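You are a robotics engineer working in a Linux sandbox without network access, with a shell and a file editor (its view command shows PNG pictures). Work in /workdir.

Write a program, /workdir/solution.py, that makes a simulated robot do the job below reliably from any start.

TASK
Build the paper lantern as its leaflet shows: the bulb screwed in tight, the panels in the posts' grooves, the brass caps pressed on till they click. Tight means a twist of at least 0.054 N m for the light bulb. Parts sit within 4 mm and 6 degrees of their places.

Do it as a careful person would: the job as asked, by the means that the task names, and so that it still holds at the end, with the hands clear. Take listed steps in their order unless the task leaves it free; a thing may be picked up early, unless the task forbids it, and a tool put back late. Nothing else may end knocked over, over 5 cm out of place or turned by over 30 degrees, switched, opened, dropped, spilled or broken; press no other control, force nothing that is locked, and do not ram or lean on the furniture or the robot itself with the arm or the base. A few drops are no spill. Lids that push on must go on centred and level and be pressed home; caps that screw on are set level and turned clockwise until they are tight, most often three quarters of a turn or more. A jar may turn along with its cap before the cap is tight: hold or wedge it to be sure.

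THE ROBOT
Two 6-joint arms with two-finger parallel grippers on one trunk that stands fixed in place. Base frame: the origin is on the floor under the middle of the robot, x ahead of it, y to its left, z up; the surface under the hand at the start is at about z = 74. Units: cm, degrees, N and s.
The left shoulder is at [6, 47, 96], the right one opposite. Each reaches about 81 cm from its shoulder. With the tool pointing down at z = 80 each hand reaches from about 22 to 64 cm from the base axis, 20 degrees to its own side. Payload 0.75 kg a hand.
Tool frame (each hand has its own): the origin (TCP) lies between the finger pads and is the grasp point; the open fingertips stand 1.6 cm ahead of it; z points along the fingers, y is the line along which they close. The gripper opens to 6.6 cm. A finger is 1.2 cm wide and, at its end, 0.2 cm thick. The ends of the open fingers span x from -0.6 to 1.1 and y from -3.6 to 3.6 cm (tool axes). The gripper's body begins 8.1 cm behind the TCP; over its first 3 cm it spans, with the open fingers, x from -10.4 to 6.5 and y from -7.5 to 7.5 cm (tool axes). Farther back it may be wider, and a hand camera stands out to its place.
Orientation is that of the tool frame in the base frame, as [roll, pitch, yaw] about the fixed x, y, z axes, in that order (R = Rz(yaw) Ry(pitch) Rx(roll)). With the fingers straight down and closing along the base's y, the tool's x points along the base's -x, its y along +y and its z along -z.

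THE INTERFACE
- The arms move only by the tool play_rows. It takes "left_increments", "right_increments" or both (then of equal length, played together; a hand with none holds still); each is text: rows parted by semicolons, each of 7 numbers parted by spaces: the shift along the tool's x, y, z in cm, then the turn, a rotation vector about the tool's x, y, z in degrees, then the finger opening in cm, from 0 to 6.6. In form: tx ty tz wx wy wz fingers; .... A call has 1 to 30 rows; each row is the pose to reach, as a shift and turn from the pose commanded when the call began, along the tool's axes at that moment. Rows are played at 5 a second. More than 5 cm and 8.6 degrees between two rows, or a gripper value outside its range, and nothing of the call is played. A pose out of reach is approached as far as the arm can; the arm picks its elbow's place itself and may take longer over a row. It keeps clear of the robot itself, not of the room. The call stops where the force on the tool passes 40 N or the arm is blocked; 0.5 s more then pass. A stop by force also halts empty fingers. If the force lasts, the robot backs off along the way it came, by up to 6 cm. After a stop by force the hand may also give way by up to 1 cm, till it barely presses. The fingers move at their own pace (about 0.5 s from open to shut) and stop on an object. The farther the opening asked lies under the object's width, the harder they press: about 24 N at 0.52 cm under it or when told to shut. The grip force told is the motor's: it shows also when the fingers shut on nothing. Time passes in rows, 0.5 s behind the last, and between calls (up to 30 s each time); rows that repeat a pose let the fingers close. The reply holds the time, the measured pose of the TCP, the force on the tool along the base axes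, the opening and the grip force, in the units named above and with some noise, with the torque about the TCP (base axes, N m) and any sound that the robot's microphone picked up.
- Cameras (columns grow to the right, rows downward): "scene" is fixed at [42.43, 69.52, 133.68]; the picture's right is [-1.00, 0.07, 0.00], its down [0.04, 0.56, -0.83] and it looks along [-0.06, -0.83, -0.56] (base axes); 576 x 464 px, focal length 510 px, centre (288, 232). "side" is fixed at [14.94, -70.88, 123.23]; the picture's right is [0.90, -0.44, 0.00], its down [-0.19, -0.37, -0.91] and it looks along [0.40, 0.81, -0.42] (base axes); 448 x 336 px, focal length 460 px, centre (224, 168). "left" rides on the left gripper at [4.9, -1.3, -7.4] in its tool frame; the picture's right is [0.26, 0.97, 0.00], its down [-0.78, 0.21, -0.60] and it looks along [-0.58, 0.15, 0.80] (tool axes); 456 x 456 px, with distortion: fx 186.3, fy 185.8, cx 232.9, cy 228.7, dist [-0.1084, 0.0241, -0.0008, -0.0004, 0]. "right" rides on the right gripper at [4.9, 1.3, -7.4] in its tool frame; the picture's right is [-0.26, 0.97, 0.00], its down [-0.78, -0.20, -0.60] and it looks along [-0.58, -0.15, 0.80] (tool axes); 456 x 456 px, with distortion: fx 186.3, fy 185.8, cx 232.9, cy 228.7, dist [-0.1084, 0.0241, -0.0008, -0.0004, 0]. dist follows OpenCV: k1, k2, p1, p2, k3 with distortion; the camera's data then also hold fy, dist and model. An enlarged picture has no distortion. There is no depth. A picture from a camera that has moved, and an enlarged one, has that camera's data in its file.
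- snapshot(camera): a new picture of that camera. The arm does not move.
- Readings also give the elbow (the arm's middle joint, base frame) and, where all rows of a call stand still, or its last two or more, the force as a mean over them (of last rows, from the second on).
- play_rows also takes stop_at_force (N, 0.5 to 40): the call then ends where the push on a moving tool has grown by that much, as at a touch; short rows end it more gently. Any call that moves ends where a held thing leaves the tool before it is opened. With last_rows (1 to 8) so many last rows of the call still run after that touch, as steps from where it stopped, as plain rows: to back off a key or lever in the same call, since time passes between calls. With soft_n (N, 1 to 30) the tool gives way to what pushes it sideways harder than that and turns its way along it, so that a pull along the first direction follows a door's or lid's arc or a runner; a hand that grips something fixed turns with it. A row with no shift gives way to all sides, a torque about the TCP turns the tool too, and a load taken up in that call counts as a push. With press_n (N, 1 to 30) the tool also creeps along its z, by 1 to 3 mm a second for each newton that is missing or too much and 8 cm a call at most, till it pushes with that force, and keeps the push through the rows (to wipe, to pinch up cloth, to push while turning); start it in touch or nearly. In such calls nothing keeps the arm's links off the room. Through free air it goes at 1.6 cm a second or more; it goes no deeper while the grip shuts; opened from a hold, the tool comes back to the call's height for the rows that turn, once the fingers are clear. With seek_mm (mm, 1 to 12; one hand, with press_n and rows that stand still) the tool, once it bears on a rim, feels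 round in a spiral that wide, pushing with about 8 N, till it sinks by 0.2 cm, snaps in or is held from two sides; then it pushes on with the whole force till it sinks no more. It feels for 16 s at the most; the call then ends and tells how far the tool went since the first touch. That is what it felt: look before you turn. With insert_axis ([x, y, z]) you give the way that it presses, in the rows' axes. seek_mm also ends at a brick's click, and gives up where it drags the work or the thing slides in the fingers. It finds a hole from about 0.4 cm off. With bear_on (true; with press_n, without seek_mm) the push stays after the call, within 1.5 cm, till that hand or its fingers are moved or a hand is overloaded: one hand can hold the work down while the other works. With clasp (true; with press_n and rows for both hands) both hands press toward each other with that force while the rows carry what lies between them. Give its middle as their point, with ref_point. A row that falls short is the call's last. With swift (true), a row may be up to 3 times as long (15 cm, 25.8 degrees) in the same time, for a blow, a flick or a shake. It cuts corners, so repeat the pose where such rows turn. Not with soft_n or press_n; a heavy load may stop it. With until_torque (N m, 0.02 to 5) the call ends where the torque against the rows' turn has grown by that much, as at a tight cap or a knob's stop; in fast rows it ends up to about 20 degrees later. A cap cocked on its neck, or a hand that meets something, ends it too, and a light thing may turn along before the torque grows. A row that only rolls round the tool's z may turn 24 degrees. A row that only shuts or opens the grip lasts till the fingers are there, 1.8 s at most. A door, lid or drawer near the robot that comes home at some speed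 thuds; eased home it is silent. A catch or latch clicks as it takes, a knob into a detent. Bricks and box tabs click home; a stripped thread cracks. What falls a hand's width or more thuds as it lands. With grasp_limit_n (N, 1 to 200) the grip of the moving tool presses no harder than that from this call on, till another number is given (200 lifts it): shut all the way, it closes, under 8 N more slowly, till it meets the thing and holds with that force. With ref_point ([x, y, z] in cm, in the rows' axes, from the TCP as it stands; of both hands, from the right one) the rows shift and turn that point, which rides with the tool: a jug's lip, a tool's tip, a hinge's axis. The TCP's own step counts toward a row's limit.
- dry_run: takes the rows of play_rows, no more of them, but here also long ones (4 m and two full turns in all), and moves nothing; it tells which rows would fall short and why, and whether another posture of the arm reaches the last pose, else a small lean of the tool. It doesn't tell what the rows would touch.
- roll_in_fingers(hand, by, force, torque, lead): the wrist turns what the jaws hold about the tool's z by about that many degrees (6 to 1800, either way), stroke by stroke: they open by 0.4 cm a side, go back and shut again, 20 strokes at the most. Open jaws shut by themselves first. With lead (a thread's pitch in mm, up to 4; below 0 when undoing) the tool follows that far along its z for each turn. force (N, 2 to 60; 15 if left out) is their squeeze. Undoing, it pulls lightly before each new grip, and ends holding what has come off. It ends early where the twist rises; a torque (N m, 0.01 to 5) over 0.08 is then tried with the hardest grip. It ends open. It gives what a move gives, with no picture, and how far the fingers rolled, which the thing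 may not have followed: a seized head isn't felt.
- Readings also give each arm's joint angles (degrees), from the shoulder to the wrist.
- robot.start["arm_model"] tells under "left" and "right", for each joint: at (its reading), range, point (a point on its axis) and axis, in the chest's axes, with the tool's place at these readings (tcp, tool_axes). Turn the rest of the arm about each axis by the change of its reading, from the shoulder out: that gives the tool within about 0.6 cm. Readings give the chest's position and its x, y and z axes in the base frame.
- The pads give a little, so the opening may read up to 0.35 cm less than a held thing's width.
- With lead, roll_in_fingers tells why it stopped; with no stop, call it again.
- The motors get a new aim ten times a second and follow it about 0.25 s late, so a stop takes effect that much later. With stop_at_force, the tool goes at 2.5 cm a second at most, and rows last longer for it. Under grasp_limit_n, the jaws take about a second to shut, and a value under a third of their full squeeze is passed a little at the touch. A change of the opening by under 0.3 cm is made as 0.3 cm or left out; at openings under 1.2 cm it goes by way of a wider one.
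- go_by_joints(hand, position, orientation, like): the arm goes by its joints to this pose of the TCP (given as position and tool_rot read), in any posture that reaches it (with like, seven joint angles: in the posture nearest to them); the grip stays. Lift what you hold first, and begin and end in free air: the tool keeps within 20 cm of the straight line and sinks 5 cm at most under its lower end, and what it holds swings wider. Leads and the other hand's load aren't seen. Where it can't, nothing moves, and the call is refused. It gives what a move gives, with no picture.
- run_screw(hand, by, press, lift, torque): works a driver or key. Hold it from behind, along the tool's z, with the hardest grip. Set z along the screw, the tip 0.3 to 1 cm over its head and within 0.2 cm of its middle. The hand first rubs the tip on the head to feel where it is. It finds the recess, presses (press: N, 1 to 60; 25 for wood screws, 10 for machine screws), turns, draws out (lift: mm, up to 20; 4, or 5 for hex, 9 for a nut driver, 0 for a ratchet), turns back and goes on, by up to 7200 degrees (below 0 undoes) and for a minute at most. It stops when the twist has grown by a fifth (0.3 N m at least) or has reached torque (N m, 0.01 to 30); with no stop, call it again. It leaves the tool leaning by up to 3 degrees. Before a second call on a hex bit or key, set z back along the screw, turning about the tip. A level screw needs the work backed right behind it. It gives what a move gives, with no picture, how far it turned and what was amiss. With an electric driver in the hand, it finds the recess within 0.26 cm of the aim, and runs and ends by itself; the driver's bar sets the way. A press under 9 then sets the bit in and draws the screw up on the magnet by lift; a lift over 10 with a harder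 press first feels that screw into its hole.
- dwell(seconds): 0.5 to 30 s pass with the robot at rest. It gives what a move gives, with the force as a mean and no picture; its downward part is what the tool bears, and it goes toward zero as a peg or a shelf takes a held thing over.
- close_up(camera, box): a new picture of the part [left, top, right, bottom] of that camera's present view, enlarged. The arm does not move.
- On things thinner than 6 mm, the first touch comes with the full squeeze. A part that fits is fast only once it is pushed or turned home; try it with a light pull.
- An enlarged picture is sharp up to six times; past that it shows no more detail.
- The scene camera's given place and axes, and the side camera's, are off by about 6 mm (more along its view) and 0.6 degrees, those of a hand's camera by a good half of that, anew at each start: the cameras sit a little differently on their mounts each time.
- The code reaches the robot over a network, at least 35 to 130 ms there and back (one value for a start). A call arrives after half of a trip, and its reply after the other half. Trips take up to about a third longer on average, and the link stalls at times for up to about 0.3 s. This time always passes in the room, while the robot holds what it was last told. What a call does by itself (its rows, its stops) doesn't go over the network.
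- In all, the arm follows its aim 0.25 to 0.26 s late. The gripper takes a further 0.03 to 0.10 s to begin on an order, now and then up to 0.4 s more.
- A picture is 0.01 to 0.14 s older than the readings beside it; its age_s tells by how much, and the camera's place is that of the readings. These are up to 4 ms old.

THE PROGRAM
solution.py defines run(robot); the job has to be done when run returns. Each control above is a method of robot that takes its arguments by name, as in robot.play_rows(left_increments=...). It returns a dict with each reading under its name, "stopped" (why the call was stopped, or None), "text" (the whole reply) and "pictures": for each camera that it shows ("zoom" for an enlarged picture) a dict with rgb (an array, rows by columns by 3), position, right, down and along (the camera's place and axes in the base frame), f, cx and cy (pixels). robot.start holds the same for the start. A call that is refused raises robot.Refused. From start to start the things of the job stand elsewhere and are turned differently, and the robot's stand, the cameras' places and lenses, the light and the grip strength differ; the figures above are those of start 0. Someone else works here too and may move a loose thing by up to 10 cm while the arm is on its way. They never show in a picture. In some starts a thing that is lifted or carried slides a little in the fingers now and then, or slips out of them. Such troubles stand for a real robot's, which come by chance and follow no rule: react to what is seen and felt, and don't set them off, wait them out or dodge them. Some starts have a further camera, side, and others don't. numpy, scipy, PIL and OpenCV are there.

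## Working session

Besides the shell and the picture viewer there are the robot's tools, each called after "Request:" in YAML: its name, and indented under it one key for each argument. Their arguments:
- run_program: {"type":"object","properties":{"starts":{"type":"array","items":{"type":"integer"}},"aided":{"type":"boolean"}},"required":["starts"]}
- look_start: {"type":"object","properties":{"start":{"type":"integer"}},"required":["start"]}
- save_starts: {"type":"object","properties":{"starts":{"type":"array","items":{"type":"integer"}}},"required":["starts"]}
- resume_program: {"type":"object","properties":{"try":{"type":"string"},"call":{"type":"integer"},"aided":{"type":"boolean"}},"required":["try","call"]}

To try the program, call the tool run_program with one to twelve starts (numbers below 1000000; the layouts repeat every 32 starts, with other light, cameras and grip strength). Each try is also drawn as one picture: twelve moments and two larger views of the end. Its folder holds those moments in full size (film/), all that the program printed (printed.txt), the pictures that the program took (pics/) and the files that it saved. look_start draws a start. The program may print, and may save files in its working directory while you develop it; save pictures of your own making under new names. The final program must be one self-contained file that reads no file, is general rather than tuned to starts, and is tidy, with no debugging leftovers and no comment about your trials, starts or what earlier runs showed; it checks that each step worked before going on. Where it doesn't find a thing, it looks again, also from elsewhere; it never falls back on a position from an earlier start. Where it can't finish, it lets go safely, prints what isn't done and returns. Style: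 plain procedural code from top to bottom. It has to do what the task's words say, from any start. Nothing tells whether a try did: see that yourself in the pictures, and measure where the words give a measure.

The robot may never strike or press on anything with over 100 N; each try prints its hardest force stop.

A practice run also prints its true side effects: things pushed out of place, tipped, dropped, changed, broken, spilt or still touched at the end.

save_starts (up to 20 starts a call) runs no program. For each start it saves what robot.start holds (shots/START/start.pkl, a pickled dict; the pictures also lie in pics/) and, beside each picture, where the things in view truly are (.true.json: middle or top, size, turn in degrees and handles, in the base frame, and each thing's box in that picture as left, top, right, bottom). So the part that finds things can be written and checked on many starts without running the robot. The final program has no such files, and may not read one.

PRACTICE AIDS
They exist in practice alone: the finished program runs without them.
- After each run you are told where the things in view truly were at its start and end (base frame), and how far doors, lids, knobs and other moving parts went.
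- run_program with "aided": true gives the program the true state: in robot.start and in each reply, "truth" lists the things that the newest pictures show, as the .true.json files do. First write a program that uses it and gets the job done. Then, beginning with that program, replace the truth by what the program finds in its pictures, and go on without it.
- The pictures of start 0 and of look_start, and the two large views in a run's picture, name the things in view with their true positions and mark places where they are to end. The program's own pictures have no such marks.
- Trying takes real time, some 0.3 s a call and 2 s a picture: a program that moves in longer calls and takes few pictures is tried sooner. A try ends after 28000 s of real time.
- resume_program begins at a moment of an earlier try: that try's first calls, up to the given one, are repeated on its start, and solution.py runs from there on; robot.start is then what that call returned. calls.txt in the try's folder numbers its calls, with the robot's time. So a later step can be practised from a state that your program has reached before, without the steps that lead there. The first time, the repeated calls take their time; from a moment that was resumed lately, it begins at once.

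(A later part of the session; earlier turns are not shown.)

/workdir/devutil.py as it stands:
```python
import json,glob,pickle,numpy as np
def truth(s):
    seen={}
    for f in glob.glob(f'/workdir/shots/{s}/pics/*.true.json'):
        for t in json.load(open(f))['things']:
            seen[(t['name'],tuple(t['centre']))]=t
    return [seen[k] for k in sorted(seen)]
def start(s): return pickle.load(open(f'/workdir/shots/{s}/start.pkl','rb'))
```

```bash
cd /workdir && cat src/f_looking.py
```

```text
# ---------------------------------------------------------------- measuring parts in pictures

LEAST_QUALITY = 0.42


def screens(cell, camera, name):
    """The bodies that may hide a part from a camera."""
    bodies = [(pose_of(cell, other), shape_of(other)["boxes"]) for other in parts(cell) if other != name]
    for hand in HANDS:
        links = link_poses(shoulder(cell, hand), joints(cell, hand))
        if camera == hand + " camera":
            bodies += finger_bodies(links[6], cell["arms"][hand]["width"], np.arange(0, 9.1, 0.75))
        else:
            bodies += arm_bodies(hand, links, cell["arms"][hand]["width"])
    return bodies + GROUND + cell["scenery"][:2]


def sighting(cell, camera, name):
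    """A part's pose before a camera, its sensitivity and covariance, and the screens in the part's axes."""
    pose, rows = relation(cell, camera, name)
    back = inverse(pose_of(cell, name))
    return (pose, rows, rows @ cell["doubt"] @ rows.T + PICTURE_DOUBT,
            [(back @ body, boxes) for body, boxes in screens(cell, camera, name)])


def measure(cell, view, name, leeway=None, least_count=0):
    """Improves all estimates by a part's edges in a picture. Gives the match's quality, None if it is hidden.

    Where the match is poor, the part may have moved within the leeway (a covariance).
    """
    pose, rows, spread, hiding = sighting(cell, view["camera"], name)
    shape = PLAIN_POST if name in cell["unread"] else shape_of(name)
    fit = match_shape(view, shape, pose, spread, hiding)
    if fit is None or fit["count"] < least_count:
        return None
    if fit["quality"] < 0.55 and leeway is not None:
        wider = match_shape(view, shape, pose, spread + leeway, hiding)
        if wider and wider["count"] > (220 if name == "base" else 60) and wider["quality"] > max(0.5, fit["quality"] + 0.15):
            loosen(cell, name, leeway)
            fit, spread = wider, spread + leeway
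    if fit["quality"] < LEAST_QUALITY - 0.1 * (name == "racks") or fit["surprise"] > 35:
        return 0.0
    absorb(cell, rows, spread, fit["information"], fit["twist"])
    return fit["quality"]


def slide_doubt(cell, name, shifts, turns_deg):
    """How a held part may move between the pads. One that is held by its ends may also tilt."""
    tilt = 1.2 + 6 * (abs(cell["poses"][name][1, 2]) > 0.7)
    return doubt((shifts, 0.03, shifts), (tilt, turns_deg, tilt), inverse(cell["poses"][name]))


def resting_doubt(name, pose, shifts, turn_deg):
    """How a part may move on the table."""
    middle = shift(*corners_of_shape(shape_of(name), pose).mean(0))
    return doubt((shifts, shifts, 0.02), (0.1, 0.1, turn_deg), inverse(pose) @ middle) + doubt(0.03, 2) * (kind_of(name) in LYING)


def leeway_of(cell, name):
    """How a part may have moved unnoticed."""
    if cell["parents"][name] in HANDS:
        return slide_doubt(cell, name, 0.7, 8)
    if cell["parents"][name] is None:
        return resting_doubt(name, pose_of(cell, name), 0.7, 7)
    return doubt(0.1, 2)


def zoom_box(cell, camera, points):
    """The box of a camera's picture that shows the points, or as many of them as it can."""
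    lens = cell["lenses"][camera]
    pixels = np.clip(to_pixels(lens, apply(inverse(pose_of(cell, camera)), points)), 0, lens["size"])
    low, high = pixels.min(0), pixels.max(0)
    half = lens["size"] / 2 * np.clip(((high - low) / lens["size"]).max(), 1 / 6, 1)
    middle = np.clip((low + high) / 2, half, lens["size"] - half)
    return np.round(np.r_[middle - half, middle + half]).astype(int)


def round_about(points, radius):
    return (np.reshape(points, (-1, 1, 3)) + radius * np.r_[np.eye(3), -np.eye(3)]).reshape(-1, 3)


def corners_of_shape(shape, pose):
    return apply(pose, list(itertools.product(*zip(shape["boxes"].min((0, 1)), shape["boxes"].max((0, 1))))))


def corners_of(cell, name):
    return corners_of_shape(shape_of(name), pose_of(cell, name))


def take_view(cell, camera, points):
    """An enlarged picture of the place where these points are."""
    reply = listen(cell, cell["robot"].close_up(camera=camera.split()[0], box=zoom_box(cell, camera, points).tolist()))
    return make_view(camera, reply["pictures"]["zoom"])


def look(cell, camera, names, points):
    """Measures the parts in one picture of the points. Gives each part's quality."""
    view = take_view(cell, camera, points)
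    return {name: measure(cell, view, name, leeway_of(cell, name)) for name in names}


# ---------------------------------------------------------------- choosing where to look from

def imagine_view(cell, camera, points):
    lens, box = cell["lenses"][camera], zoom_box(cell, camera, points)
    scale = lens["size"][0] / (box[2] - box[0])
    return dict(lens, focal=lens["focal"] * scale, centre=(lens["centre"] - box[:2]) * scale)


def imagine_look(cell, camera, names, points):
    """Lessens the doubts as a picture would. Gives the number of edge samples of each part."""
    view, counts = imagine_view(cell, camera, points), []
    for name in names:
        pose, rows, spread, hiding = sighting(cell, camera, name)
        samples = edge_samples(view, shape_of(name), pose, hiding)
        counts.append(len(samples[0]))
        if counts[-1] >= 30:
            _, normals, motion = sample_motion(view, pose, *samples[:2])
            slopes = (normals[:, None] @ motion)[:, 0]
            absorb(cell, rows, spread, 0.4 * slopes.T @ (slopes / sample_variance(view, pose, samples)[:, None]))
    return counts


def viewpoints(cell, hand, point, distances, margin, keep_off=(), count=40):
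    """Postures, well clear of everything, in which the hand's camera has a point in sight."""
    rng, n = cell["random"], 2500
    mount, base = cell["poses"][hand + " camera"], shoulder(cell, hand)
    azimuth = heading(point - base[:3, 3]) + rng.normal(0, 50 * DEG, n)
    tools = (tool_turn(azimuth, rng.uniform(-25, 60, n) * DEG) @ turn_x(rng.normal(0, 20 * DEG, n))
             @ turn_z(rng.normal(0, 25 * DEG, n)))
    sight = unit(np.c_[rng.uniform(-0.5, 0.5, n), rng.uniform(-0.55, 0.25, n), np.ones(n)])
    target = apply(mount, sight * rng.uniform(*distances, (n, 1)))
    tools[:, :3, 3] = point - (tools[:, :3, :3] @ target[:, :, None])[..., 0]
    qs = posture(base, tools)
    qs = qs[joint_room(qs) > 3 * DEG][:10 * count]
    if len(qs) == 0:
        return qs
    fixed = room(cell, more=other_arm(cell, hand) + list(keep_off))
    return qs[gaps(arm_at(cell, hand, qs), fixed, margin + 0.1) > margin][:count]


def imagine_at(cell, hand, q):
    trial = copy_of(cell)
    set_reading(trial, hand, q - joints(cell, hand) + cell["arms"][hand]["read"])
    return trial


def joint_travel(cell, hand, q):
    return np.linalg.norm((q - joints(cell, hand)) * JOINT_REACH, axis=-1)


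def go_look(cell, hand, q):
    return travel(cell, hand, q, hold=1, opening=6.6)


def calibrate(cell, hand):
    """Looks at the base from very different postures, till the hand's true pose follows from its joints."""
    camera, done = hand + " camera", 0
    for _ in range(14):
        qs = viewpoints(cell, hand, apply(pose_of(cell, "base"), (0, 0, 3)), (20, 42), 5.5 if done < 3 else 4, count=120)
        gains = []
        for q in qs:
            trial = imagine_at(cell, hand, q)
            spread = sighting(trial, camera, "base")[2]
            shown = imagine_look(trial, camera, ["base"], corners_of(cell, "base"))[0]
            gains.append(np.linalg.slogdet(spread)[1] - np.linalg.slogdet(sighting(trial, camera, "base")[2])[1]
                         - 20 * (shown < 400) - joint_travel(cell, hand, q) / (6 if done < 2 else 60))
        if len(qs) and go_look(cell, hand, qs[np.argmax(gains)]):
            check_places(cell, ["base"] * (done < 4))
            border = 1 + 2 * point_doubt(cell, camera, "base", [(0, 0, 0)])
            seen = look(cell, camera, ["base"], round_about(corners_of(cell, "base"), border))["base"]
            done += bool(seen)
            check_places(cell, ["base"] * (not seen))
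        if done == 8:
            return
    insist(done > 4, f"the {hand} hand does not see the base")


def sharpen(cell, name, against, points, tolerance, names, helper=None, keep_off=(), rounds=4, without=()):
    """Looks at the named parts till some points of one are known well against another frame.

    The helper is a hand that may go elsewhere to look. Gives each part's best quality, None if it was hidden.
    """
    qualities, used = dict.fromkeys(names), set(without)
    for done in range(rounds):
        before = point_doubt(cell, against, name, points)
        if qualities[name] is not None and before < tolerance:
            break
        shown = round_about(np.concatenate([corners_of(cell, part) for part in names]), 0.6)
        options = [(camera, None) for camera in cell["lenses"] if camera not in used]
        if helper:
            middle = apply(pose_of(cell, name), points).mean(0)
            options += [(helper + " camera", q) for q in viewpoints(cell, helper, middle, (14, 34), 3, keep_off, 20)]
        worth = []
        for camera, q in options:
            trial = copy_of(cell) if q is None else imagine_at(cell, helper, q)
            count = imagine_look(trial, camera, names, shown)[names.index(name)]
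            gain = np.log(max(before, 0.8 * tolerance) / max(point_doubt(trial, against, name, points), 0.8 * tolerance))
            effort = 0 if q is None else 0.15 + joint_travel(cell, helper, q) / 400
            worth.append(gain + 0.4 * min(count / 150, 1) * (count >= 30 and qualities[name] is None) - effort)
        if not options or (done and max(worth) < 0.05):
            break
        camera, q = options[np.argmax(worth)]
        if q is None or go_look(cell, helper, q):
            used.add(camera)
            for part, quality in look(cell, camera, names, shown).items():
                qualities[part] = quality if qualities[part] is None else max(qualities[part], quality or 0)
    return qualities
```

```bash
cd /workdir && cat src/d_estimate.py src/k_site.py
```

```text
# ---------------------------------------------------------------- where things are: one Kalman filter for all
# Each frame (a shoulder, a camera, a part) has a pose on its parent and six places in the covariance.
# A hand's frame follows from its joints: their readings, a fixed offset and a small passing slack.

SLACK = 0.1 * DEG
JOINT_OFFSETS = DEG * np.array([1.2, 1.0, 0.8, 3.5, 1.5, 1.5])
PICTURE_DOUBT = np.diag([0.008 ** 2] * 3 + [(0.04 * DEG) ** 2] * 3)


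def doubt(shifts, turns_deg, axes=np.eye(4)):
    """A covariance of a twist, from standard deviations along and about the given axes."""
    sizes = np.r_[np.ones(3) * shifts, np.ones(3) * turns_deg * DEG]
    return adjoint(axes) @ np.diag(sizes ** 2) @ adjoint(axes).T


def slot(cell, name):
    first = 6 * cell["slots"].setdefault(name, len(cell["slots"]))
    return slice(first, first + 6)


def set_doubt(cell, name, covariance):
    place = slot(cell, name)
    cell["doubt"][place, :] = cell["doubt"][:, place] = 0
    cell["doubt"][place, place] = covariance


def loosen(cell, name, covariance):
    cell["doubt"][slot(cell, name), slot(cell, name)] += covariance


def set_frame(cell, name, pose, covariance, parent=None):
    cell["poses"][name], cell["parents"][name] = pose, parent
    cell["lost"].pop(name, None)
    set_doubt(cell, name, covariance)


def turn_frame(cell, name, angle):
    """Gives a frame new axes, turned about its z."""
    place, carry = slot(cell, name), adjoint(turn_z(-angle))
    cell["poses"][name] = cell["poses"][name] @ turn_z(angle)
    cell["doubt"][place, :] = carry @ cell["doubt"][place, :]
    cell["doubt"][:, place] = cell["doubt"][:, place] @ carry.T


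def lose(cell, name):
    """Notes that a part has to be sought. One that has left a hand is put out of the way, under that spot."""
    if cell["parents"][name] in HANDS:
        set_frame(cell, name, shift(*pose_of(cell, name)[:2, 3], TABLE * (name == "base")), doubt(1, 1))
    elif cell["parents"][name]:
        cell["rested"][name] = cell["poses"][name], cell["parents"][name]
    cell["lost"][name] = np.r_[pose_of(cell, name)[:2, 3], TABLE]


def copy_of(cell):
    """A cell that can be changed without changing this one."""
    return dict(cell, doubt=cell["doubt"].copy(), arms={hand: dict(cell["arms"][hand]) for hand in HANDS},
                **{key: dict(cell[key]) for key in ("poses", "parents", "slots", "angles", "lost", "unread")})


def parts(cell, *kinds):
    return [name for name in cell["poses"] if kind_of(name) in (kinds or SHAPES)]


def joints(cell, hand):
    return cell["arms"][hand]["read"] + cell["angles"][hand + " offsets"] + cell["angles"][hand + " slack"]


def shoulder(cell, hand):
    return cell["poses"][hand + " shoulder"]


def pose_of(cell, name):
    if name is None:
        return np.eye(4)
    if name in HANDS:
        return forward(shoulder(cell, name), joints(cell, name))
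    return pose_of(cell, cell["parents"][name]) @ cell["poses"][name]


def sensitivity(cell, name):
    """How the frame moves, as a twist in the base frame, with each entry of the filter."""
    if name is None:
        return np.zeros((6, len(cell["doubt"])))
    if name in HANDS:
        result = sensitivity(cell, name + " shoulder")
        twists = joint_twists(link_poses(shoulder(cell, name), joints(cell, name)))
        result[:, slot(cell, name + " offsets")] = result[:, slot(cell, name + " slack")] = twists
        return result
    result = sensitivity(cell, cell["parents"][name])
    result[:, slot(cell, name)] += adjoint(pose_of(cell, name))
    return result


def relation(cell, seen_from, name):
    """The pose of one frame in the axes of another, and its sensitivity as a twist in its own axes."""
    pose = pose_of(cell, name)
    rows = adjoint(inverse(pose)) @ (sensitivity(cell, name) - sensitivity(cell, seen_from))
    return inverse(pose_of(cell, seen_from)) @ pose, rows


def point_doubt(cell, seen_from, name, points):
    """The largest standard deviation of any of the points on one frame against another frame."""
    rows = relation(cell, seen_from, name)[1]
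    spread = rows @ cell["doubt"] @ rows.T
    levers = [adjoint(shift(*-np.array(point, float)))[:3] for point in points]
    return np.sqrt(max(np.linalg.eigvalsh(lever @ spread @ lever.T)[-1] for lever in levers))


def absorb(cell, rows, spread, information, twist=np.zeros(6)):
    """Takes in what was learned about a relation: its likeliest twist, and the information gained on it."""
    gain = cell["doubt"] @ rows.T @ np.linalg.inv(spread)
    cell["doubt"] -= gain @ (spread - np.linalg.inv(np.linalg.inv(spread) + information)) @ gain.T
    step = gain @ twist
    cell["doubt"] = (cell["doubt"] + cell["doubt"].T) / 2 + np.diag((0.04 * step) ** 2)
    if twist.any():
        for name in cell["poses"]:
            cell["poses"][name] = cell["poses"][name] @ from_twist(step[slot(cell, name)])
        for name in cell["angles"]:
            cell["angles"][name] = cell["angles"][name] + step[slot(cell, name)]


def set_reading(cell, hand, read):
    """New joint readings. The farther a joint has turned, the less is known of its slack."""
    arm, place = cell["arms"][hand], slot(cell, hand + " slack")
    kept = np.exp(-np.abs(read - arm["read"]) / (15 * DEG))
    arm["read"] = read
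    cell["angles"][hand + " slack"] = cell["angles"][hand + " slack"] * kept
    cell["doubt"][place, :] *= kept[:, None]
    cell["doubt"][:, place] *= kept
    loosen(cell, hand + " slack", np.diag((1 - kept ** 2) * SLACK ** 2))


def read_pose(reply, hand):
    roll, pitch, yaw = np.array(reply[hand + "_tool_rot"]) * DEG
    return shift(*reply[hand + "_position"]) @ turn_z(yaw) @ turn_y(pitch) @ turn_x(roll)


def listen(cell, reply):
    """Counts the caps that have snapped on and not popped off again."""
    heard = " ".join(line for line in reply["text"].splitlines() if line.startswith("heard"))
    cell["snaps"] += heard.count("snap") + heard.count("click") - heard.count("pop")
    return reply


def note(cell, reply):
    """Takes the readings from a reply of the robot."""
    for hand in HANDS:
        set_reading(cell, hand, posture(SHOULDER[hand], read_pose(reply, hand)))
        cell["arms"][hand].update(width=reply[hand + "_width"], force=np.array(reply[hand + "_force"]))
    return listen(cell, reply)


def given_pose(picture):
    pose = shift(*picture["position"])
    left, _, right = np.linalg.svd(np.c_[picture["right"], picture["down"], picture["along"]])
    pose[:3, :3] = left @ right
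    return pose


def make_view(camera, picture):
    return {"camera": camera, "rgb": picture["rgb"], "dist": picture.get("dist"),
            "focal": np.array([picture["f"], picture.get("fy", picture["f"])]),
            "centre": np.array([picture["cx"], picture["cy"]]) - 0.5, "size": np.array(picture["rgb"].shape[1::-1])}


def start_cell(robot):
    cell = {"robot": robot, "doubt": np.zeros((216, 216)), "slots": {}, "poses": {}, "parents": {}, "angles": {},
            "arms": {}, "lenses": {}, "scenery": [], "ceiling": [], "reserved": [], "lost": {},
            "unread": {}, "tried": [], "rested": {}, "fitted": {}, "snaps": 0, "random": np.random.default_rng(1)}
    for hand in HANDS:
        read = posture(SHOULDER[hand], read_pose(robot.start, hand))
        cell["arms"][hand] = {"read": read, "aim": read, "opening": 6.6, "holds": None, "lift": 0}
        set_frame(cell, hand + " shoulder", SHOULDER[hand], doubt(0.45, 0.6))
        for name, sizes in ((" offsets", JOINT_OFFSETS), (" slack", np.full(6, SLACK))):
            cell["angles"][hand + name] = np.zeros(6)
            set_doubt(cell, hand + name, np.diag(sizes ** 2))
    for name, picture in robot.start["pictures"].items():
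        camera = name + " camera"
        cell["lenses"][camera] = make_view(camera, picture)
        if name in HANDS:
            mount = inverse(read_pose(robot.start, name)) @ given_pose(picture)
            set_frame(cell, camera, mount, doubt((0.35, 0.35, 0.6), 0.35), name)
        else:
            set_frame(cell, camera, given_pose(picture), doubt((0.6, 0.6, 1.3), 0.6))
    note(cell, robot.start)
    return cell


# ---------------------------------------------------------------- a site where the arms can build
# The base seldom lies where all its sides can be reached. It is too heavy for an outstretched arm to
# lift, so it is slid to a better site, once what is in the way has been moved.

HOPELESS = 100.0


def imagine_built(cell, site, kind):
    """The cell as it will be, with the base at a site, when the parts of a kind have their turn."""
    trial = copy_of(cell)
    trial["poses"]["base"] = site
    for earlier in list(GOALS)[:list(GOALS).index(kind)]:
        for name, goals in zip(parts(cell, earlier), GOALS[earlier]):
            trial["poses"][name], trial["parents"][name] = goals[0], "base"
    return trial


def fitting_ease(cell, kind, sites, most):
    """For each site, how easily the posts or the panels get there, each to the seat that suits it."""
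    names = parts(cell, kind)
    table = np.full((len(names), 4, len(sites)), -HOPELESS)
    for hand in HANDS:
        taking = np.array([ease_of_taking(cell, hand, name) for name in names])
        tried = np.where((taking >= np.sort(taking)[:, -60:-59]) | (most > 0), taking, -np.inf).max(0)
        for k, goals in enumerate(GOALS[kind]):
            goals = goals if most else goals[:2]
            costs = np.tile(drop_costs(goals), len(sites))[:, None]
            there = ease(cell, hand, names[0], (sites[:, None] @ goals).reshape(-1, 4, 4), "held", tried - costs, RISE[kind], most)
            there = there.reshape(len(sites), len(goals), -1).max(1) - np.where(np.isfinite(tried), tried, 0)
            table[:, k] = np.maximum(table[:, k], (taking[:, None] + there).max(2))
    return np.max([table[range(len(names)), order].sum(0) for order in itertools.permutations(range(4), len(names))], 0)


def distances_to(bodies, sites):
    return gaps([(sites, SHAPES["base"]["boxes"])], box_list(bodies))


def body_of(cell, name):
    return [(pose_of(cell, name), shape_of(name)["boxes"])]


def loose_parts(cell):
    return [name for name in parts(cell, *RESTS) if cell["parents"][name] != "base"]


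def fixed_bodies(cell):
    return cell["scenery"] + loose_bodies(cell, parts(cell, "base", *RESTS))


def base_path(cell, site):
    """Poses through which the base can slide to a site, clear of the racks and of as many loose parts as may be."""
    start, share = levelled(pose_of(cell, "base"), site[2, 3]), np.linspace(0, 1, 9)
    angle = wrap(heading(site[:3, 0]) - heading(start[:3, 0]), np.pi / 2)
    early, late = np.clip(2 * share, 0, 1), np.clip(2 * share - 1, 0, 1)
    bow, paths, costs = 1 - np.abs(1 - 2 * share), [], []
    for aside in [np.zeros(3), *(3.5 * turn_z(all_round(8))[:, :3, 0])]:
        for moving, turning in ((share, share), (late, early), (early, late))[:3 if abs(angle) > 8 * DEG else 1]:
            shifts = np.outer(moving, (site - start)[:3, 3] * (1, 1, 0)) + np.outer(bow, aside)
            paths.append(shift(*shifts.T) @ start @ turn_z(turning * angle))
            costs.append(np.linalg.norm(np.diff(shifts, axis=0), axis=1).sum() / 5 + 0.5 * (moving is not share))
    for bodies, cost in [(fixed_bodies(cell), 100)] + [(body_of(cell, name), RELAY_COST) for name in loose_parts(cell)]:
        distances = distances_to(bodies, np.concatenate(paths)).reshape(len(paths), -1)
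        needed = np.minimum(distances[:, [0, -1]].min(1) - 0.05, 1.0)
        costs += cost * (distances.min(1) < np.maximum(needed, 0)) - 0.3 * np.minimum(distances, 2).mean(1)
    return paths[np.argmin(costs)] if np.min(costs) < 50 else None


def sliding_grip(cell, path):
    """How many poses of a path the base can be slid through in one grip, and the ease, the hand and that grip.

    With the bulb in, the fingers have to pass under it.
    """
    options = []
    for hand in HANDS:
        before = ease_of_taking(cell, hand, "base")
        if cell["parents"]["bulb"] == "base" and not holder_of(cell, "base"):
            before[GRIPS["base"]["taken"][:, 2, 2] < -np.cos(50 * DEG)] = -np.inf
        scores = np.minimum.accumulate(ease(cell, hand, "base", path, "taken", before, 0.5))
        options += [(k + 1, row.max(), hand, np.argmax(row)) for k, row in enumerate(scores) if k and row.max() > -np.inf]
    return max(options, key=lambda option: option[0] + option[1] / 3, default=(0, -np.inf, None, None))


def best_taking(cell, name):
    return max(ease_of_taking(cell, hand, name).max() for hand in HANDS)


def in_the_way(cell, path, spare=()):
    """The loose parts that lie on the base's path, or that could no longer be taken with the lantern at its end.

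    So do the caps within the spare bodies, which are places kept for the frame.
    """
    names = []
    for name in loose_parts(cell):
        distances, later = distances_to(body_of(cell, name), path), imagine_built(cell, path[-1], kind_of(name))
        on_path = distances[-1] < 1.3 or distances.min() < min(0.6, distances[0] - 0.1)
        on_spare = kind_of(name) == "cap" and any(
            gaps([(pose[None], boxes)], box_list(body_of(cell, name)))[0] < 0 for pose, boxes in spare)
        if on_path or on_spare or best_taking(later, name) < min(-6, best_taking(cell, name) - 2):
            names.append(name)
    return names


def best_clearing(cell, name, path, spare=()):
    """The best move that takes a part off the base's path."""
    kept_free = [(pose, np.array([block(7.5, 7.5, 0, 3)])) for pose in path[::2]]
    kept_free += [(path[-1], np.array([block(9, 9, 0, 20)], float)), *spare]
    goals = path[-1] @ np.concatenate(GOALS[kind_of(name)])
    return best_relay(dict(cell, reserved=kept_free), name, goals, imagine_built(cell, path[-1], kind_of(name)))


def wall_eases(cell, site):
    for kind in ("panel", "post"):
        yield fitting_ease(imagine_built(cell, site, kind), kind, site[None], 1200)[0]


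def site_eases(cell, site, stuck):
    """The eases of all that is to be done with the lantern at a site. Those that are soon worked out come first."""
    for name in stuck:
        yield best_taking(imagine_built(cell, site, kind_of(name)), name) / 2
    clear, path = copy_of(cell), base_path(cell, site)
    yield -10 * HOPELESS * (path is None)
    if path is None:
        return
    for name in in_the_way(cell, path):
        yield best_clearing(cell, name, path)[0] if name == "frame" else best_taking(cell, name) - RELAY_COST
        del clear["poses"][name]
    for name in set(parts(clear, *RESTS)) - set(stuck):
        yield best_taking(imagine_built(clear, site, kind_of(name)), name) / 2
    if not np.allclose(site, pose_of(cell, "base")):
        yield -RELAY_COST - np.linalg.norm((path[-1] - path[0])[:3, 3]) / 8 - HOPELESS * (sliding_grip(clear, path)[0] < 3)
    over = site @ shift(0, 0, BULB_TIGHT + 6.5)
    yield -HOPELESS * (max(free_stroke(imagine_built(clear, site, "bulb"), hand, over)[0] for hand in HANDS) < 50 * DEG)
    yield from wall_eases(clear, site)


def likely_sites(cell):
    """The sites at which the base has room, with a rough ease for each."""
    sites = (shift(*table_spots(cell, 1.5).T)[:, None] @ turn_z(all_round(6, np.pi / 2))).reshape(-1, 4, 4)
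    nearest = apply(inverse(pose_of(cell, "racks")) @ sites, np.c_[7 * CORNERS, np.zeros(4)])[..., 0].min(1)
    sites = np.r_[[pose_of(cell, "base")], sites[(nearest > TABLE_EDGE) & (distances_to(fixed_bodies(cell), sites) > 0.9)]]
    upright = (sites @ shift(0, 0, BULB_TIGHT + 5.5))[:, None] @ tool_turn(all_round(3), 0)
    scores = np.max([reach_ease(cell, hand, upright, 1, 35 * DEG).max(1) for hand in HANDS], 0)
    sites, scores = sites[np.isfinite(scores)], scores[np.isfinite(scores)]
    for name in parts(cell, *RESTS):
        cost = 20 if name == "frame" else RELAY_COST if best_taking(cell, name) > -np.inf else HOPELESS
        scores -= cost * np.clip((3 - distances_to(body_of(cell, name), sites)) / 2, 0, 1)
    unbuilt = imagine_built(cell, shift(0, 0, -50), "panel")
    scores += np.concatenate([fitting_ease(unbuilt, "panel", sites[k:k + 200], 0) for k in range(0, len(sites), 200)])
    return sites, scores + RELAY_COST * np.isclose(sites, pose_of(cell, "base")).all((1, 2))


def choose_site(cell):
    """Tries the likely sites, those unlike the ones tried before first, till no better one is to be expected."""
    sites, scores = likely_sites(cell)
    stuck = [name for name in parts(cell, *RESTS) if best_taking(cell, name) < -LAST_RESORT]
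    best, best_ease, likeness = pose_of(cell, "base"), -10 * HOPELESS, np.zeros(len(sites))
    for count in range(min(len(sites), 300)):
        k = np.argmax(scores - likeness)
        if scores.max() - 7 < best_ease or count > max(14, -best_ease):
            break
        total = 0
        for term in site_eases(cell, sites[k], stuck):
            total += max(term, -10 * HOPELESS if term > -np.inf else -HOPELESS)
            if total < best_ease:
                break
        if total > best_ease:
            best, best_ease = sites[k], total
        turns = np.abs(wrap(heading(sites[:, :3, 0]) - heading(sites[k, :3, 0]), np.pi / 2))
        likeness = np.maximum(likeness, 6 * (np.linalg.norm(sites[:, :2, 3] - sites[k, :2, 3], axis=1) + 10 * turns < 4))
        scores[k] = -np.inf
    return best


def clear_path(cell, path, spare=()):
    for _ in range(16):
        locate_lost(cell)
        names = [name for name in parts(cell, *GOALS) if holder_of(cell, name)] or in_the_way(cell, path, spare)
        if not names:
            return
        (score, hand, grip, place), name = max(((best_clearing(cell, name, path, spare), name) for name in names),
                                               key=lambda move: move[0][0])
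        if holder_of(cell, name):
            insist(score > -np.inf, f"there is no place for {name}")
            put_down(cell, hand, place)
        elif score > -np.inf:
            pick_up(cell, hand, name, grip)
        else:
            return


def path_length(path):
    """How far a corner of the base is from where the path would bring it."""
    return np.linalg.norm(apply(path[-1], FRAME_HOLES) - apply(path[0], FRAME_HOLES), axis=1).max()


def watch_base(cell, against):
    loosen(cell, "base", doubt((0.15, 0.15, 0.1), (1, 1, 7)))
    return sharpen(cell, "base", against, FRAME_HOLES, 0.1, ["base"], rounds=2)["base"] or find_turned(cell)


def slide_base(cell, path):
    """Takes the base by its socket and draws it along a path. The hand bears its weight, or it would not turn."""
    count, _, hand, grip = sliding_grip(cell, path)
    take_hold(cell, hand, "base", grip)
    make_room(cell, hand, posture(shoulder(cell, hand), tool_for(cell, hand, path[:count])))
    ease_in(cell, hand, (path[0], 0 * Z))
    site, pull = path[-1], np.zeros(3)
    for _ in range(7):
        path = base_path(cell, site) if watch_base(cell, hand) else None
        count = 0 if path is None or path_length(path) < 0.5 else sliding_grip(cell, path)[0]
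        if count < 2:
            break
        if path_length(path) > 7:
            count = min(count, max(5, sum(path_length([path[0], place]) < 5 for place in path)))
        path = path[1:count]
        if ease_in(cell, hand, *[(shift(*pull) @ place, 0 * Z) for place in path])["stopped"]:
            break
        pull = np.clip(pull / 2 + (path[-1] - pose_of(cell, "base"))[:3, 3] * (0.7, 0.7, 0), -1.5, 1.5)
    place = levelled(pose_of(cell, "base"), site[2, 3])
    ease_in(cell, hand, (place, -WEIGHT["base"] * Z))
    let_go(cell, hand, place, resting_doubt("base", place, 0.4, 4))
    if not (sharpen(cell, "base", None, FRAME_HOLES, 0.05, ["base"], rounds=3)["base"] or find_turned(cell)):
        lose(cell, "base")


def set_base(cell, site):
    """Brings the base to the site, or as near to it as a few grips do, and makes room round it."""
    for _ in range(4):
        locate_lost(cell)
        path = base_path(cell, site)
        if path is None or path_length(path) < 0.9:
            break
        clear_path(cell, path)
        if np.allclose(path[0], pose_of(cell, "base"), atol=0.3) and sliding_grip(cell, path)[0] > 1:
            slide_base(cell, path)
    locate_lost(cell)
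    clear_path(cell, levelled(pose_of(cell, "base"), site[2, 3])[None])


def keep_site(cell, site):
    """Brings the base back to its site if it has shifted to a much worse one."""
    here = levelled(pose_of(cell, "base"), site[2, 3])
    set_base(cell, site if sum(wall_eases(cell, here)) < sum(wall_eases(cell, site)) - 2 * RELAY_COST else here)


def make_way(cell):
    """Where the frame has to change hands and caps lie on the only places for that, moves these away."""
    check_places(cell, on_table(cell))
    goals, bare, spare = seat(cell, GOALS["frame"][0]), copy_of(cell), []
    for cap in parts(cell, "cap"):
        del bare["poses"][cap]
    if max(best_move(cell, "frame", goals)[0], best_relay(cell, "frame", goals, cell)[0]) < -LAST_RESORT:
        place = best_relay(bare, "frame", goals, bare)[3]
        spare = [] if place is None else [(place, np.array([block(8.5, 8.5, 0, 3)]))]
    if spare or len(free_hands(cell)) < 2:
        clear_path(cell, pose_of(cell, "base")[None], spare)
```

```bash
cd /workdir && cat lg vw; cat dev/s_full.py; cat dev/harness.py; ./lg 035_start33 | head -40 | cut -c1-200
```

```text
#!/bin/bash
# lg RUN [see] : the log of a run, without the ordinary sightings
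for f in /workdir/runs/$1*/log.txt; do echo "== $f"; if [ -n "$2" ]; then cat $f; else awk '!/   see /||/REJECTED|WIDER/' $f; fi | sed 's/np.float64//g' | cut -c1-230; done
#!/usr/bin/env python3
# mv RUN cols size n n n ... : montage of logged views -> /tmp/m.png
import sys,glob,numpy as np,cv2
from PIL import Image
run,cols,size=sys.argv[1],int(sys.argv[2]),int(sys.argv[3]);ims=[]
for n in sys.argv[4:]:
    raw=n.endswith('r');n=int(n.rstrip('r'))
    if raw:
        import pickle;im=pickle.load(open(glob.glob(f'/workdir/runs/{run}*/views/{n:04d}.pkl')[0],'rb'))[1]['rgb']
    else: im=np.array(Image.open(glob.glob(f'/workdir/runs/{run}*/views/{n:04d}.jpg')[0]))
    s=size/max(im.shape[:2]);im=cv2.resize(im,None,fx=s,fy=s,interpolation=cv2.INTER_AREA if s<1 else cv2.INTER_CUBIC);cv2.putText(im,str(n),(3,14),0,.5,(255,255,0),1);ims.append(im)
h=max(i.shape[0] for i in ims);w=max(i.shape[1] for i in ims);W=np.zeros((h*((len(ims)+cols-1)//cols),w*cols,3),np.uint8)
for k,i in enumerate(ims): W[k//cols*h:k//cols*h+i.shape[0],k%cols*w:k%cols*w+i.shape[1]]=i
Image.fromarray(W).save('/tmp/m.png')
_survey=survey
def survey(cell):
    try: _survey(cell)
    finally:
        if 'base' in cell['poses'] and 'racks' in cell['poses']: compare(cell)
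    checkpoint(cell,'surveyed')
import inspect
def caller(n=2): return sys._getframe(n).f_code.co_name
_push=push
def push(c,h,s,*a,**k):
    r=_push(c,h,s,*a,**k)
    if caller()=='bear_on_cap': say('  press tips mm',((apply(pose_of(c,h),TIPS)-apply(s[-1][0],TIPS))*10).round(1),apply(pose_of(c,h),TIPS),'F',s[-1][1],'read',c['arms'][h]['force'],'w',c['arms'][h]['width'],r[h+'_grasp_force'])
    return r
traced('roll_wrist',None,lambda r,c,h,a,**k:('%.0f'%(a/DEG),'tq',r[h+'_ft_torque'][2],'w',r[h+'_width'],'g',r[h+'_grasp_force'],'Fz',r[h+'_force'][2],'z',r[h+'_position'][2]))
traced('turn_bulb',lambda c,h,s:('bulb z %.2f'%c['poses']['bulb'][2,3],'base',brief(pose_of(c,'base'))),lambda r,*a:(r,))
traced('watch_base',None,lambda r,c,h:(r and round(r,2),brief(pose_of(c,'base'))))
traced('find_turned',None,lambda r,c:(r,))
traced('is_at',None,lambda r,c,*a,**k:(a[0],r))
traced('pressing_pose',None,lambda r,c,n:(r[0],'opening',r[2],'x',r[1][:3,0],'y',r[1][:3,1],'z',r[1][:3,2]))
traced('cap_gap',None,lambda r,c,n:(n,'gap mm %.2f'%(10*r),'sd %.3f'%point_doubt(c,'frame',n,[(0,0,0)]),'snaps',c['snaps']))
traced('keep_site',lambda c,s:('site',brief(s),'base',brief(pose_of(c,'base'))))
traced('regrip',lambda c,h,g,p:(h,brief(p),lean_of(p@inverse(c['poses'][held(c,h)])),'->',lean_of(p@GRIPS[kind_of(held(c,h))]['taken'][g])))
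run=guarded(run)
import re,traceback
DEV={'n':0,'t':0,'log':None,'views':0,'t0':time.time(),'last':None,'cell':None}
def say(*a):
    if DEV['log'] is None: DEV['log']=open('log.txt','w');os.makedirs('views',exist_ok=True)
    print('[%d %.0fs]'%(DEV['n'],DEV['t']),*[('%.2f'%x if isinstance(x,float) else x) for x in a],file=DEV['log'],flush=True)
class Proxy:
    def __init__(s,robot): s.r=robot;s.start=robot.start;s.Refused=robot.Refused
    def __getattr__(s,k):
        def call(**kw):
            try: r=getattr(s.r,k)(**kw)
            except s.Refused as e: say('REFUSED',k,str(e)[:300]);raise
            DEV['n']+=1;DEV['t']=r.get('time_s',DEV['t']);DEV['last']=r
            if k not in('close_up','snapshot'): DEV.setdefault('calls',[]).append((DEV['n'],k,kw,{a:b for a,b in r.items() if a not in('pictures','text','truth')}))
            extra=[l for l in r['text'].splitlines() if not re.match(r'(stops so far|time_s|left_|right_|chest|left joints|right joints|left joints allow)',l) and l.strip() and 'joints allow' not in l]
            if (k not in('close_up','snapshot') and (r['stopped'] or extra)) or 'heard' in r['text']: say('   reply',k,(' | '.join(extra) or r['stopped'])[:300])
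            return r
        return call
def bare(cell): return dict(copy_of(cell),robot=None,lenses={k:{a:b for a,b in v.items() if a in('camera','dist','focal','centre','size')} for k,v in cell['lenses'].items()})
def checkpoint(cell,label):
    pickle.dump((DEV['n'],label,bare(cell)),open('cp_%04d.pkl'%DEV['n'],'wb'));say('CHECKPOINT',label)
def restore(robot,path):
    n,label,cell=pickle.load(open(path,'rb'));DEV['n']=n;cell['robot']=robot;cell.setdefault('rested',{});note(cell,robot.start)
    for h in HANDS:
        a=cell['arms'][h];a.setdefault('lift',0)
        if 'goal' not in a: a['goal']=joints(cell,h);a['trim']=np.zeros(6)
    return cell
_take_view=take_view
def take_view(cell,camera,points):
    v=_take_view(cell,camera,points);v['id']=DEV['n'];v['fits']=[]
    if DEV['log'] is None: say('')
    c=bare(cell);c['doubt']=c['doubt'].astype(np.float32) if 0 else c['doubt'][:6*len(c['slots']),:6*len(c['slots'])]
    pickle.dump((c,v),open('views/%04d.pkl'%v['id'],'wb'));Image.fromarray(v['rgb']).save('views/%04d.jpg'%v['id'],quality=88);return v
_match_shape=match_shape
def match_shape(view,shape,pose,spread,screens=()):
    f=_match_shape(view,shape,pose,spread,screens);DEV.setdefault('fits',[]).append((pose,f));return f
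_measure=measure
def measure(cell,view,name,leeway=None,**k):
    DEV['fits']=[];q=_measure(cell,view,name,leeway,**k);F=DEV['fits'];wide=bool(q and len(F)>1 and F[1][1] and F[1][1]['quality']==q);pose,f=F[int(wide)]
    if 'id' in view:
        if f:
            say('   see',view['id'],view['camera'].split()[0],name,'q%.2f n%d s%.0f'%(f['quality'],f['count'],f['surprise']),('WIDER' if wide else '') if q else 'REJECTED',f['twist'][:3],(f['twist'][3:]/DEG).round(1))
            view['fits'].append((pose@from_twist(f['twist']),f));Image.fromarray(draw(view,view['fits'])).save('views/%04d.jpg'%view['id'],quality=88)
        else: say('   see',view['id'],view['camera'].split()[0],name,'hidden')
    return q
def Q(q): return {k:v and round(float(v),2) for k,v in q.items()}
def brief(T): return '%s yaw %.1f tilt %.1f'%(T[:3,3],heading(T[:3,0] if abs(T[2,2])>.7 else T[:3,2])/DEG,np.arccos(np.clip(T[2,2],-1,1))/DEG)
def guarded(f):
    def run(robot):
        try: f(Proxy(robot))
        except Exception: say(traceback.format_exc());print(traceback.format_exc()[-700:])
        pickle.dump(DEV.get('calls'),open('calls.pkl','wb'))
        say('END real %.0fs cpu %.0fs'%(time.time()-DEV['t0'],time.process_time()))
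    return run
import sys;sys.path.insert(0,'/workdir')
from devutil import truth as saved_truth,start as saved_start
def which_start(robot):
    for s in range(32):
        if os.path.exists(f'/workdir/shots/{s}') and np.allclose(saved_start(s)['pictures']['scene']['position'],robot.start['pictures']['scene']['position'],atol=.02): return s

def lean_of(T): return 'lean %d az %d'%(round(np.arccos(min(1,-T[2,2]))/DEG*(1 if T[2,0]<=0 else -1)),round(heading(T[:3,2])/DEG))
def rel(cell,name,place):
    t=to_twist(inverse(place)@pose_of(cell,name));return 'mm %s deg %s'%((t[:3]*10).round(1),(t[3:]/DEG).round(1))
def photo(cell,camera,points,r=1): return take_view(cell,camera+' camera',round_about(points,r))

def traced(name,show=None,after=None):
    f=globals()[name]
    def g(cell,*a,**k):
        if show: say(name,*show(cell,*a,**k))
        r=f(cell,*a,**k)
        if after: say('  ->',name,*after(r,cell,*a,**k))
        return r
    g.__name__=name;globals()[name]=g
def held(cell,h): return cell['arms'][h]['holds']
traced('pick_up',lambda c,h,n,g,*a:(h,n,lean_of(pose_of(c,n)@GRIPS[kind_of(n)]['taken'][g]),'at',GRIPS[kind_of(n)]['held'][g][:3,3],brief(pose_of(c,n))),lambda r,c,h,*a:('width',c['arms'][h]['width']))
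traced('put_down',lambda c,h,p:(h,brief(p)))
traced('let_go',lambda c,h,*a:(h,held(c,h),brief(pose_of(c,held(c,h))),lean_of(pose_of(c,h))))
traced('hover',None,lambda r,c,h,p,*a,**k:(rel(c,held(c,h),p),))
traced('ease_in',None,lambda r,c,h,*s,**k:(rel(c,held(c,h),s[-1][0]),'F',s[-1][1],'read',c['arms'][h]['force']))
traced('line_up',None,lambda r,c,h,onto,pts,*a,**k:(onto,'sd %.3f'%point_doubt(c,onto,held(c,h),pts),rel(c,held(c,h),pose_of(c,onto))))
traced('in_grooves',None,lambda r,c,h,side:(r,[apply(inverse(pose_of(c,c['fitted']['post',k%4])),apply(pose_of(c,held(c,h)),PANEL_FEET))[:,:2].round(2).tolist() for k in (side,side+1)]))
traced('examine',None,lambda r,c,cam,n,g,spot:(cam,n,spot[:2],r,brief(pose_of(c,n)) if r else ''))
traced('choose_site',None,lambda r,c:(brief(r),'cpu %.0f'%time.process_time()))
traced('is_seated',None,lambda r,c,n,k:(n,k,r,rel(c,n,seat(c,GOALS[kind_of(n)][k][0])) if n in c['poses'] else ''))
traced('calibrate',None,lambda r,c,h,*a:(h,c['angles'][h+' offsets']/DEG,'sd',np.sqrt(np.diag(c['doubt'])[slot(c,h+' offsets')])/DEG))
traced('note_grooves',None,lambda r,c,v,n:(n,c['unread'].get(n,'read yaw %.0f'%(heading(pose_of(c,n)[:3,0])/DEG))))
traced('slide_base',lambda c,p:(brief(p[0]),'->',brief(p[-1])),lambda r,c,p:(brief(pose_of(c,'base')),))
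traced('locate_racks',None,lambda r,c:(brief(pose_of(c,'racks')),))
traced('lose',lambda c,n:(n,))
traced('travel',None,None)
_persist=persist
def persist(cell,step,*a):
    say('=====',step.__name__,*[x if isinstance(x,str) else '' for x in a]);r=_persist(cell,step,*a)
    if step.__name__ in('fit_next','set_base','screw_bulb','press_caps'): checkpoint(cell,step.__name__+' '+str(len(cell['fitted'])))
    return r
_print=print
def print(*a,**k):
    if 'file' not in k: say('!!',*a)
    _print(*a,**k)
def layout_of(cell):
    b=pose_of(cell,'base')[:2,3];r=pose_of(cell,'racks')[:2,3]
    d={s:true_parts(saved_truth(s)) for s in range(32) if os.path.exists(f'/workdir/shots/{s}')}
    s=min(d,key=lambda s:np.linalg.norm(d[s]['base'][:2,3]-b)+np.linalg.norm(d[s]['post 1'][:2,3]+(0,7.8)-r)+abs(wrap(heading(d[s]['base'][:3,0])-heading(pose_of(cell,'base')[:3,0]),np.pi/2))*10)
    return s,d[s]
def compare(cell):
    s,P=layout_of(cell);out=['layout %d'%s]
    for n in KIT:
        if n not in cell['poses']: out.append(n+' MISSING');continue
        T=pose_of(cell,n);k=kind_of(n);m=lambda T:corners_of_shape(SHAPES[k],T).mean(0)
        U=min((P[o] for o in P if kind_of(o)==k),key=lambda U:np.linalg.norm(m(U)-m(T)));ax=2 if k in LYING else 0
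        e=np.linalg.norm((m(U)-m(T))[:2]);a=wrap(heading(T[:3,ax])-heading(U[:3,ax]),{'base':np.pi/2,'frame':np.pi,'panel':np.pi}.get(k,2*np.pi))/DEG
        out.append('%s %.1f/%.0f%s'%(n.replace(' ',''),e,a,'<<<' if e>1.2 or abs(a)>8 else ''))
    say('COMPARE',*out)
== /workdir/runs/035_start33/log.txt
[4 9s] ===== find 
[6 9s]    see 6 scene base q0.36 n253 s15 REJECTED [-0.2  -1.12 -1.82] [ 1.6  1.1 12.5]
[6 9s]    see 6 scene base q0.20 n365 s2 REJECTED [0.32 0.26 0.15] [-0.2  0.4  7.6]
[6 9s]   -> examine scene camera base [ 53.5 -19.5] True [ 54.54 -18.09  74.  ] yaw 3.1 tilt 0.0
[8 9s] ===== find 
[11 9s]   -> examine side camera racks [35.5 -5.5] True [35.5  -4.99 73.99] yaw 0.7 tilt 0.0
[11 9s] ===== calibrate left
[33 64s]   -> calibrate left [ 0.59 -0.18  0.06 -0.47  1.16 -0.02] sd [0.57 0.27 0.19 0.08 0.1  0.35]
[34 70s] ===== calibrate right
[55 130s]   -> calibrate right [ 0.3  -0.15  0.51 -0.26  0.59  0.35] sd [0.56 0.19 0.14 0.07 0.07 0.35]
[56 136s] ===== locate_racks
[58 139s]   -> examine right camera racks [35.5  -4.99] True [35.98 -4.33 73.99] yaw 2.4 tilt 0.1
[59 139s]   -> locate_racks [35.81 -4.37 73.98] yaw 0.7 tilt 0.1
[59 139s] ===== read_grooves
[61 144s]   -> note_grooves post 1 [1. 0.]
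[61 144s]   -> note_grooves post 2 [1. 0.]
[61 144s]   -> note_grooves post 3 read yaw 93
[61 144s]   -> note_grooves post 4 read yaw -88
[63 150s]   -> note_grooves post 1 read yaw -87
[63 150s]   -> note_grooves post 2 read yaw 2
[65 154s] ===== check_places 
[70 154s] ===== find 
[72 154s]    see 72 scene bulb q0.31 n134 s4 REJECTED [ 0.03 -0.77  0.25] [-7.5 -3.5  1.3]
[72 154s]    see 72 scene bulb q0.19 n118 s1 REJECTED [-0.01 -0.04 -0.06] [ 4.2  1.  -0.8]
[72 154s]    see 72 scene bulb q0.34 n91 s0 REJECTED [ 0.04 -0.04  0.21] [-3.9 -0.4  0.5]
[72 154s]    see 72 scene bulb q0.29 n88 s3 REJECTED [0.04 0.46 0.18] [ 5.  -2.9 -0.5]
[72 154s]    see 72 scene bulb q0.28 n105 s4 REJECTED [ 0.12 -0.84  0.54] [-16.1  -0.4   3.5]
[72 154s]    see 72 scene bulb q0.26 n104 s2 REJECTED [-0.21 -0.16 -1.03] [ 0.  -0.5  0.2]
[72 154s]    see 72 scene bulb q0.24 n121 s4 REJECTED [-0.2  -0.06 -1.03] [-3.  -2.5  0.6]
[72 154s]    see 72 scene bulb q0.21 n127 s6 REJECTED [0.21 0.99 1.12] [12.2  1.9 -2.3]
[72 154s]    see 72 scene bulb q0.25 n125 s5 REJECTED [0.23 0.12 1.11] [ 8.4 -2.6 -1.5]
[72 154s]   -> examine scene camera bulb [ 32.78 -37.42] True [ 33.14 -33.39  74.81] yaw -107.4 tilt 79.5
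[73 154s]    see 73 scene cap 1 q0.37 n48 s5 REJECTED [0.02 0.49 0.8 ] [-3.8  0.4 -0. ]
[73 154s]    see 73 scene cap 1 q0.41 n49 s1 REJECTED [-0.01 -0.03 -0.48] [-1.7 -0.4  0. ]
[73 154s]    see 73 scene cap 1 q0.39 n48 s2 REJECTED [0.02 0.65 0.14] [1.1 0.7 0. ]
[73 154s]    see 73 scene cap 1 q0.36 n48 s2 REJECTED [ 0.01 -0.29 -0.37] [ 6.8  0.5 -0. ]
[73 154s]    see 73 scene cap 1 q0.33 n72 s3 REJECTED [ 0.01 -0.3  -0.59] [-3.9  2.   0. ]
[73 154s]    see 73 scene cap 1 q0.39 n75 s4 REJECTED [ 0.01 -0.67 -0.54] [-8.2 -0.7  0. ]
[73 154s]    see 73 scene cap 1 q0.41 n74 s2 REJECTED [ 0.01 -0.38 -0.32] [3.5 0.7 0. ]
```

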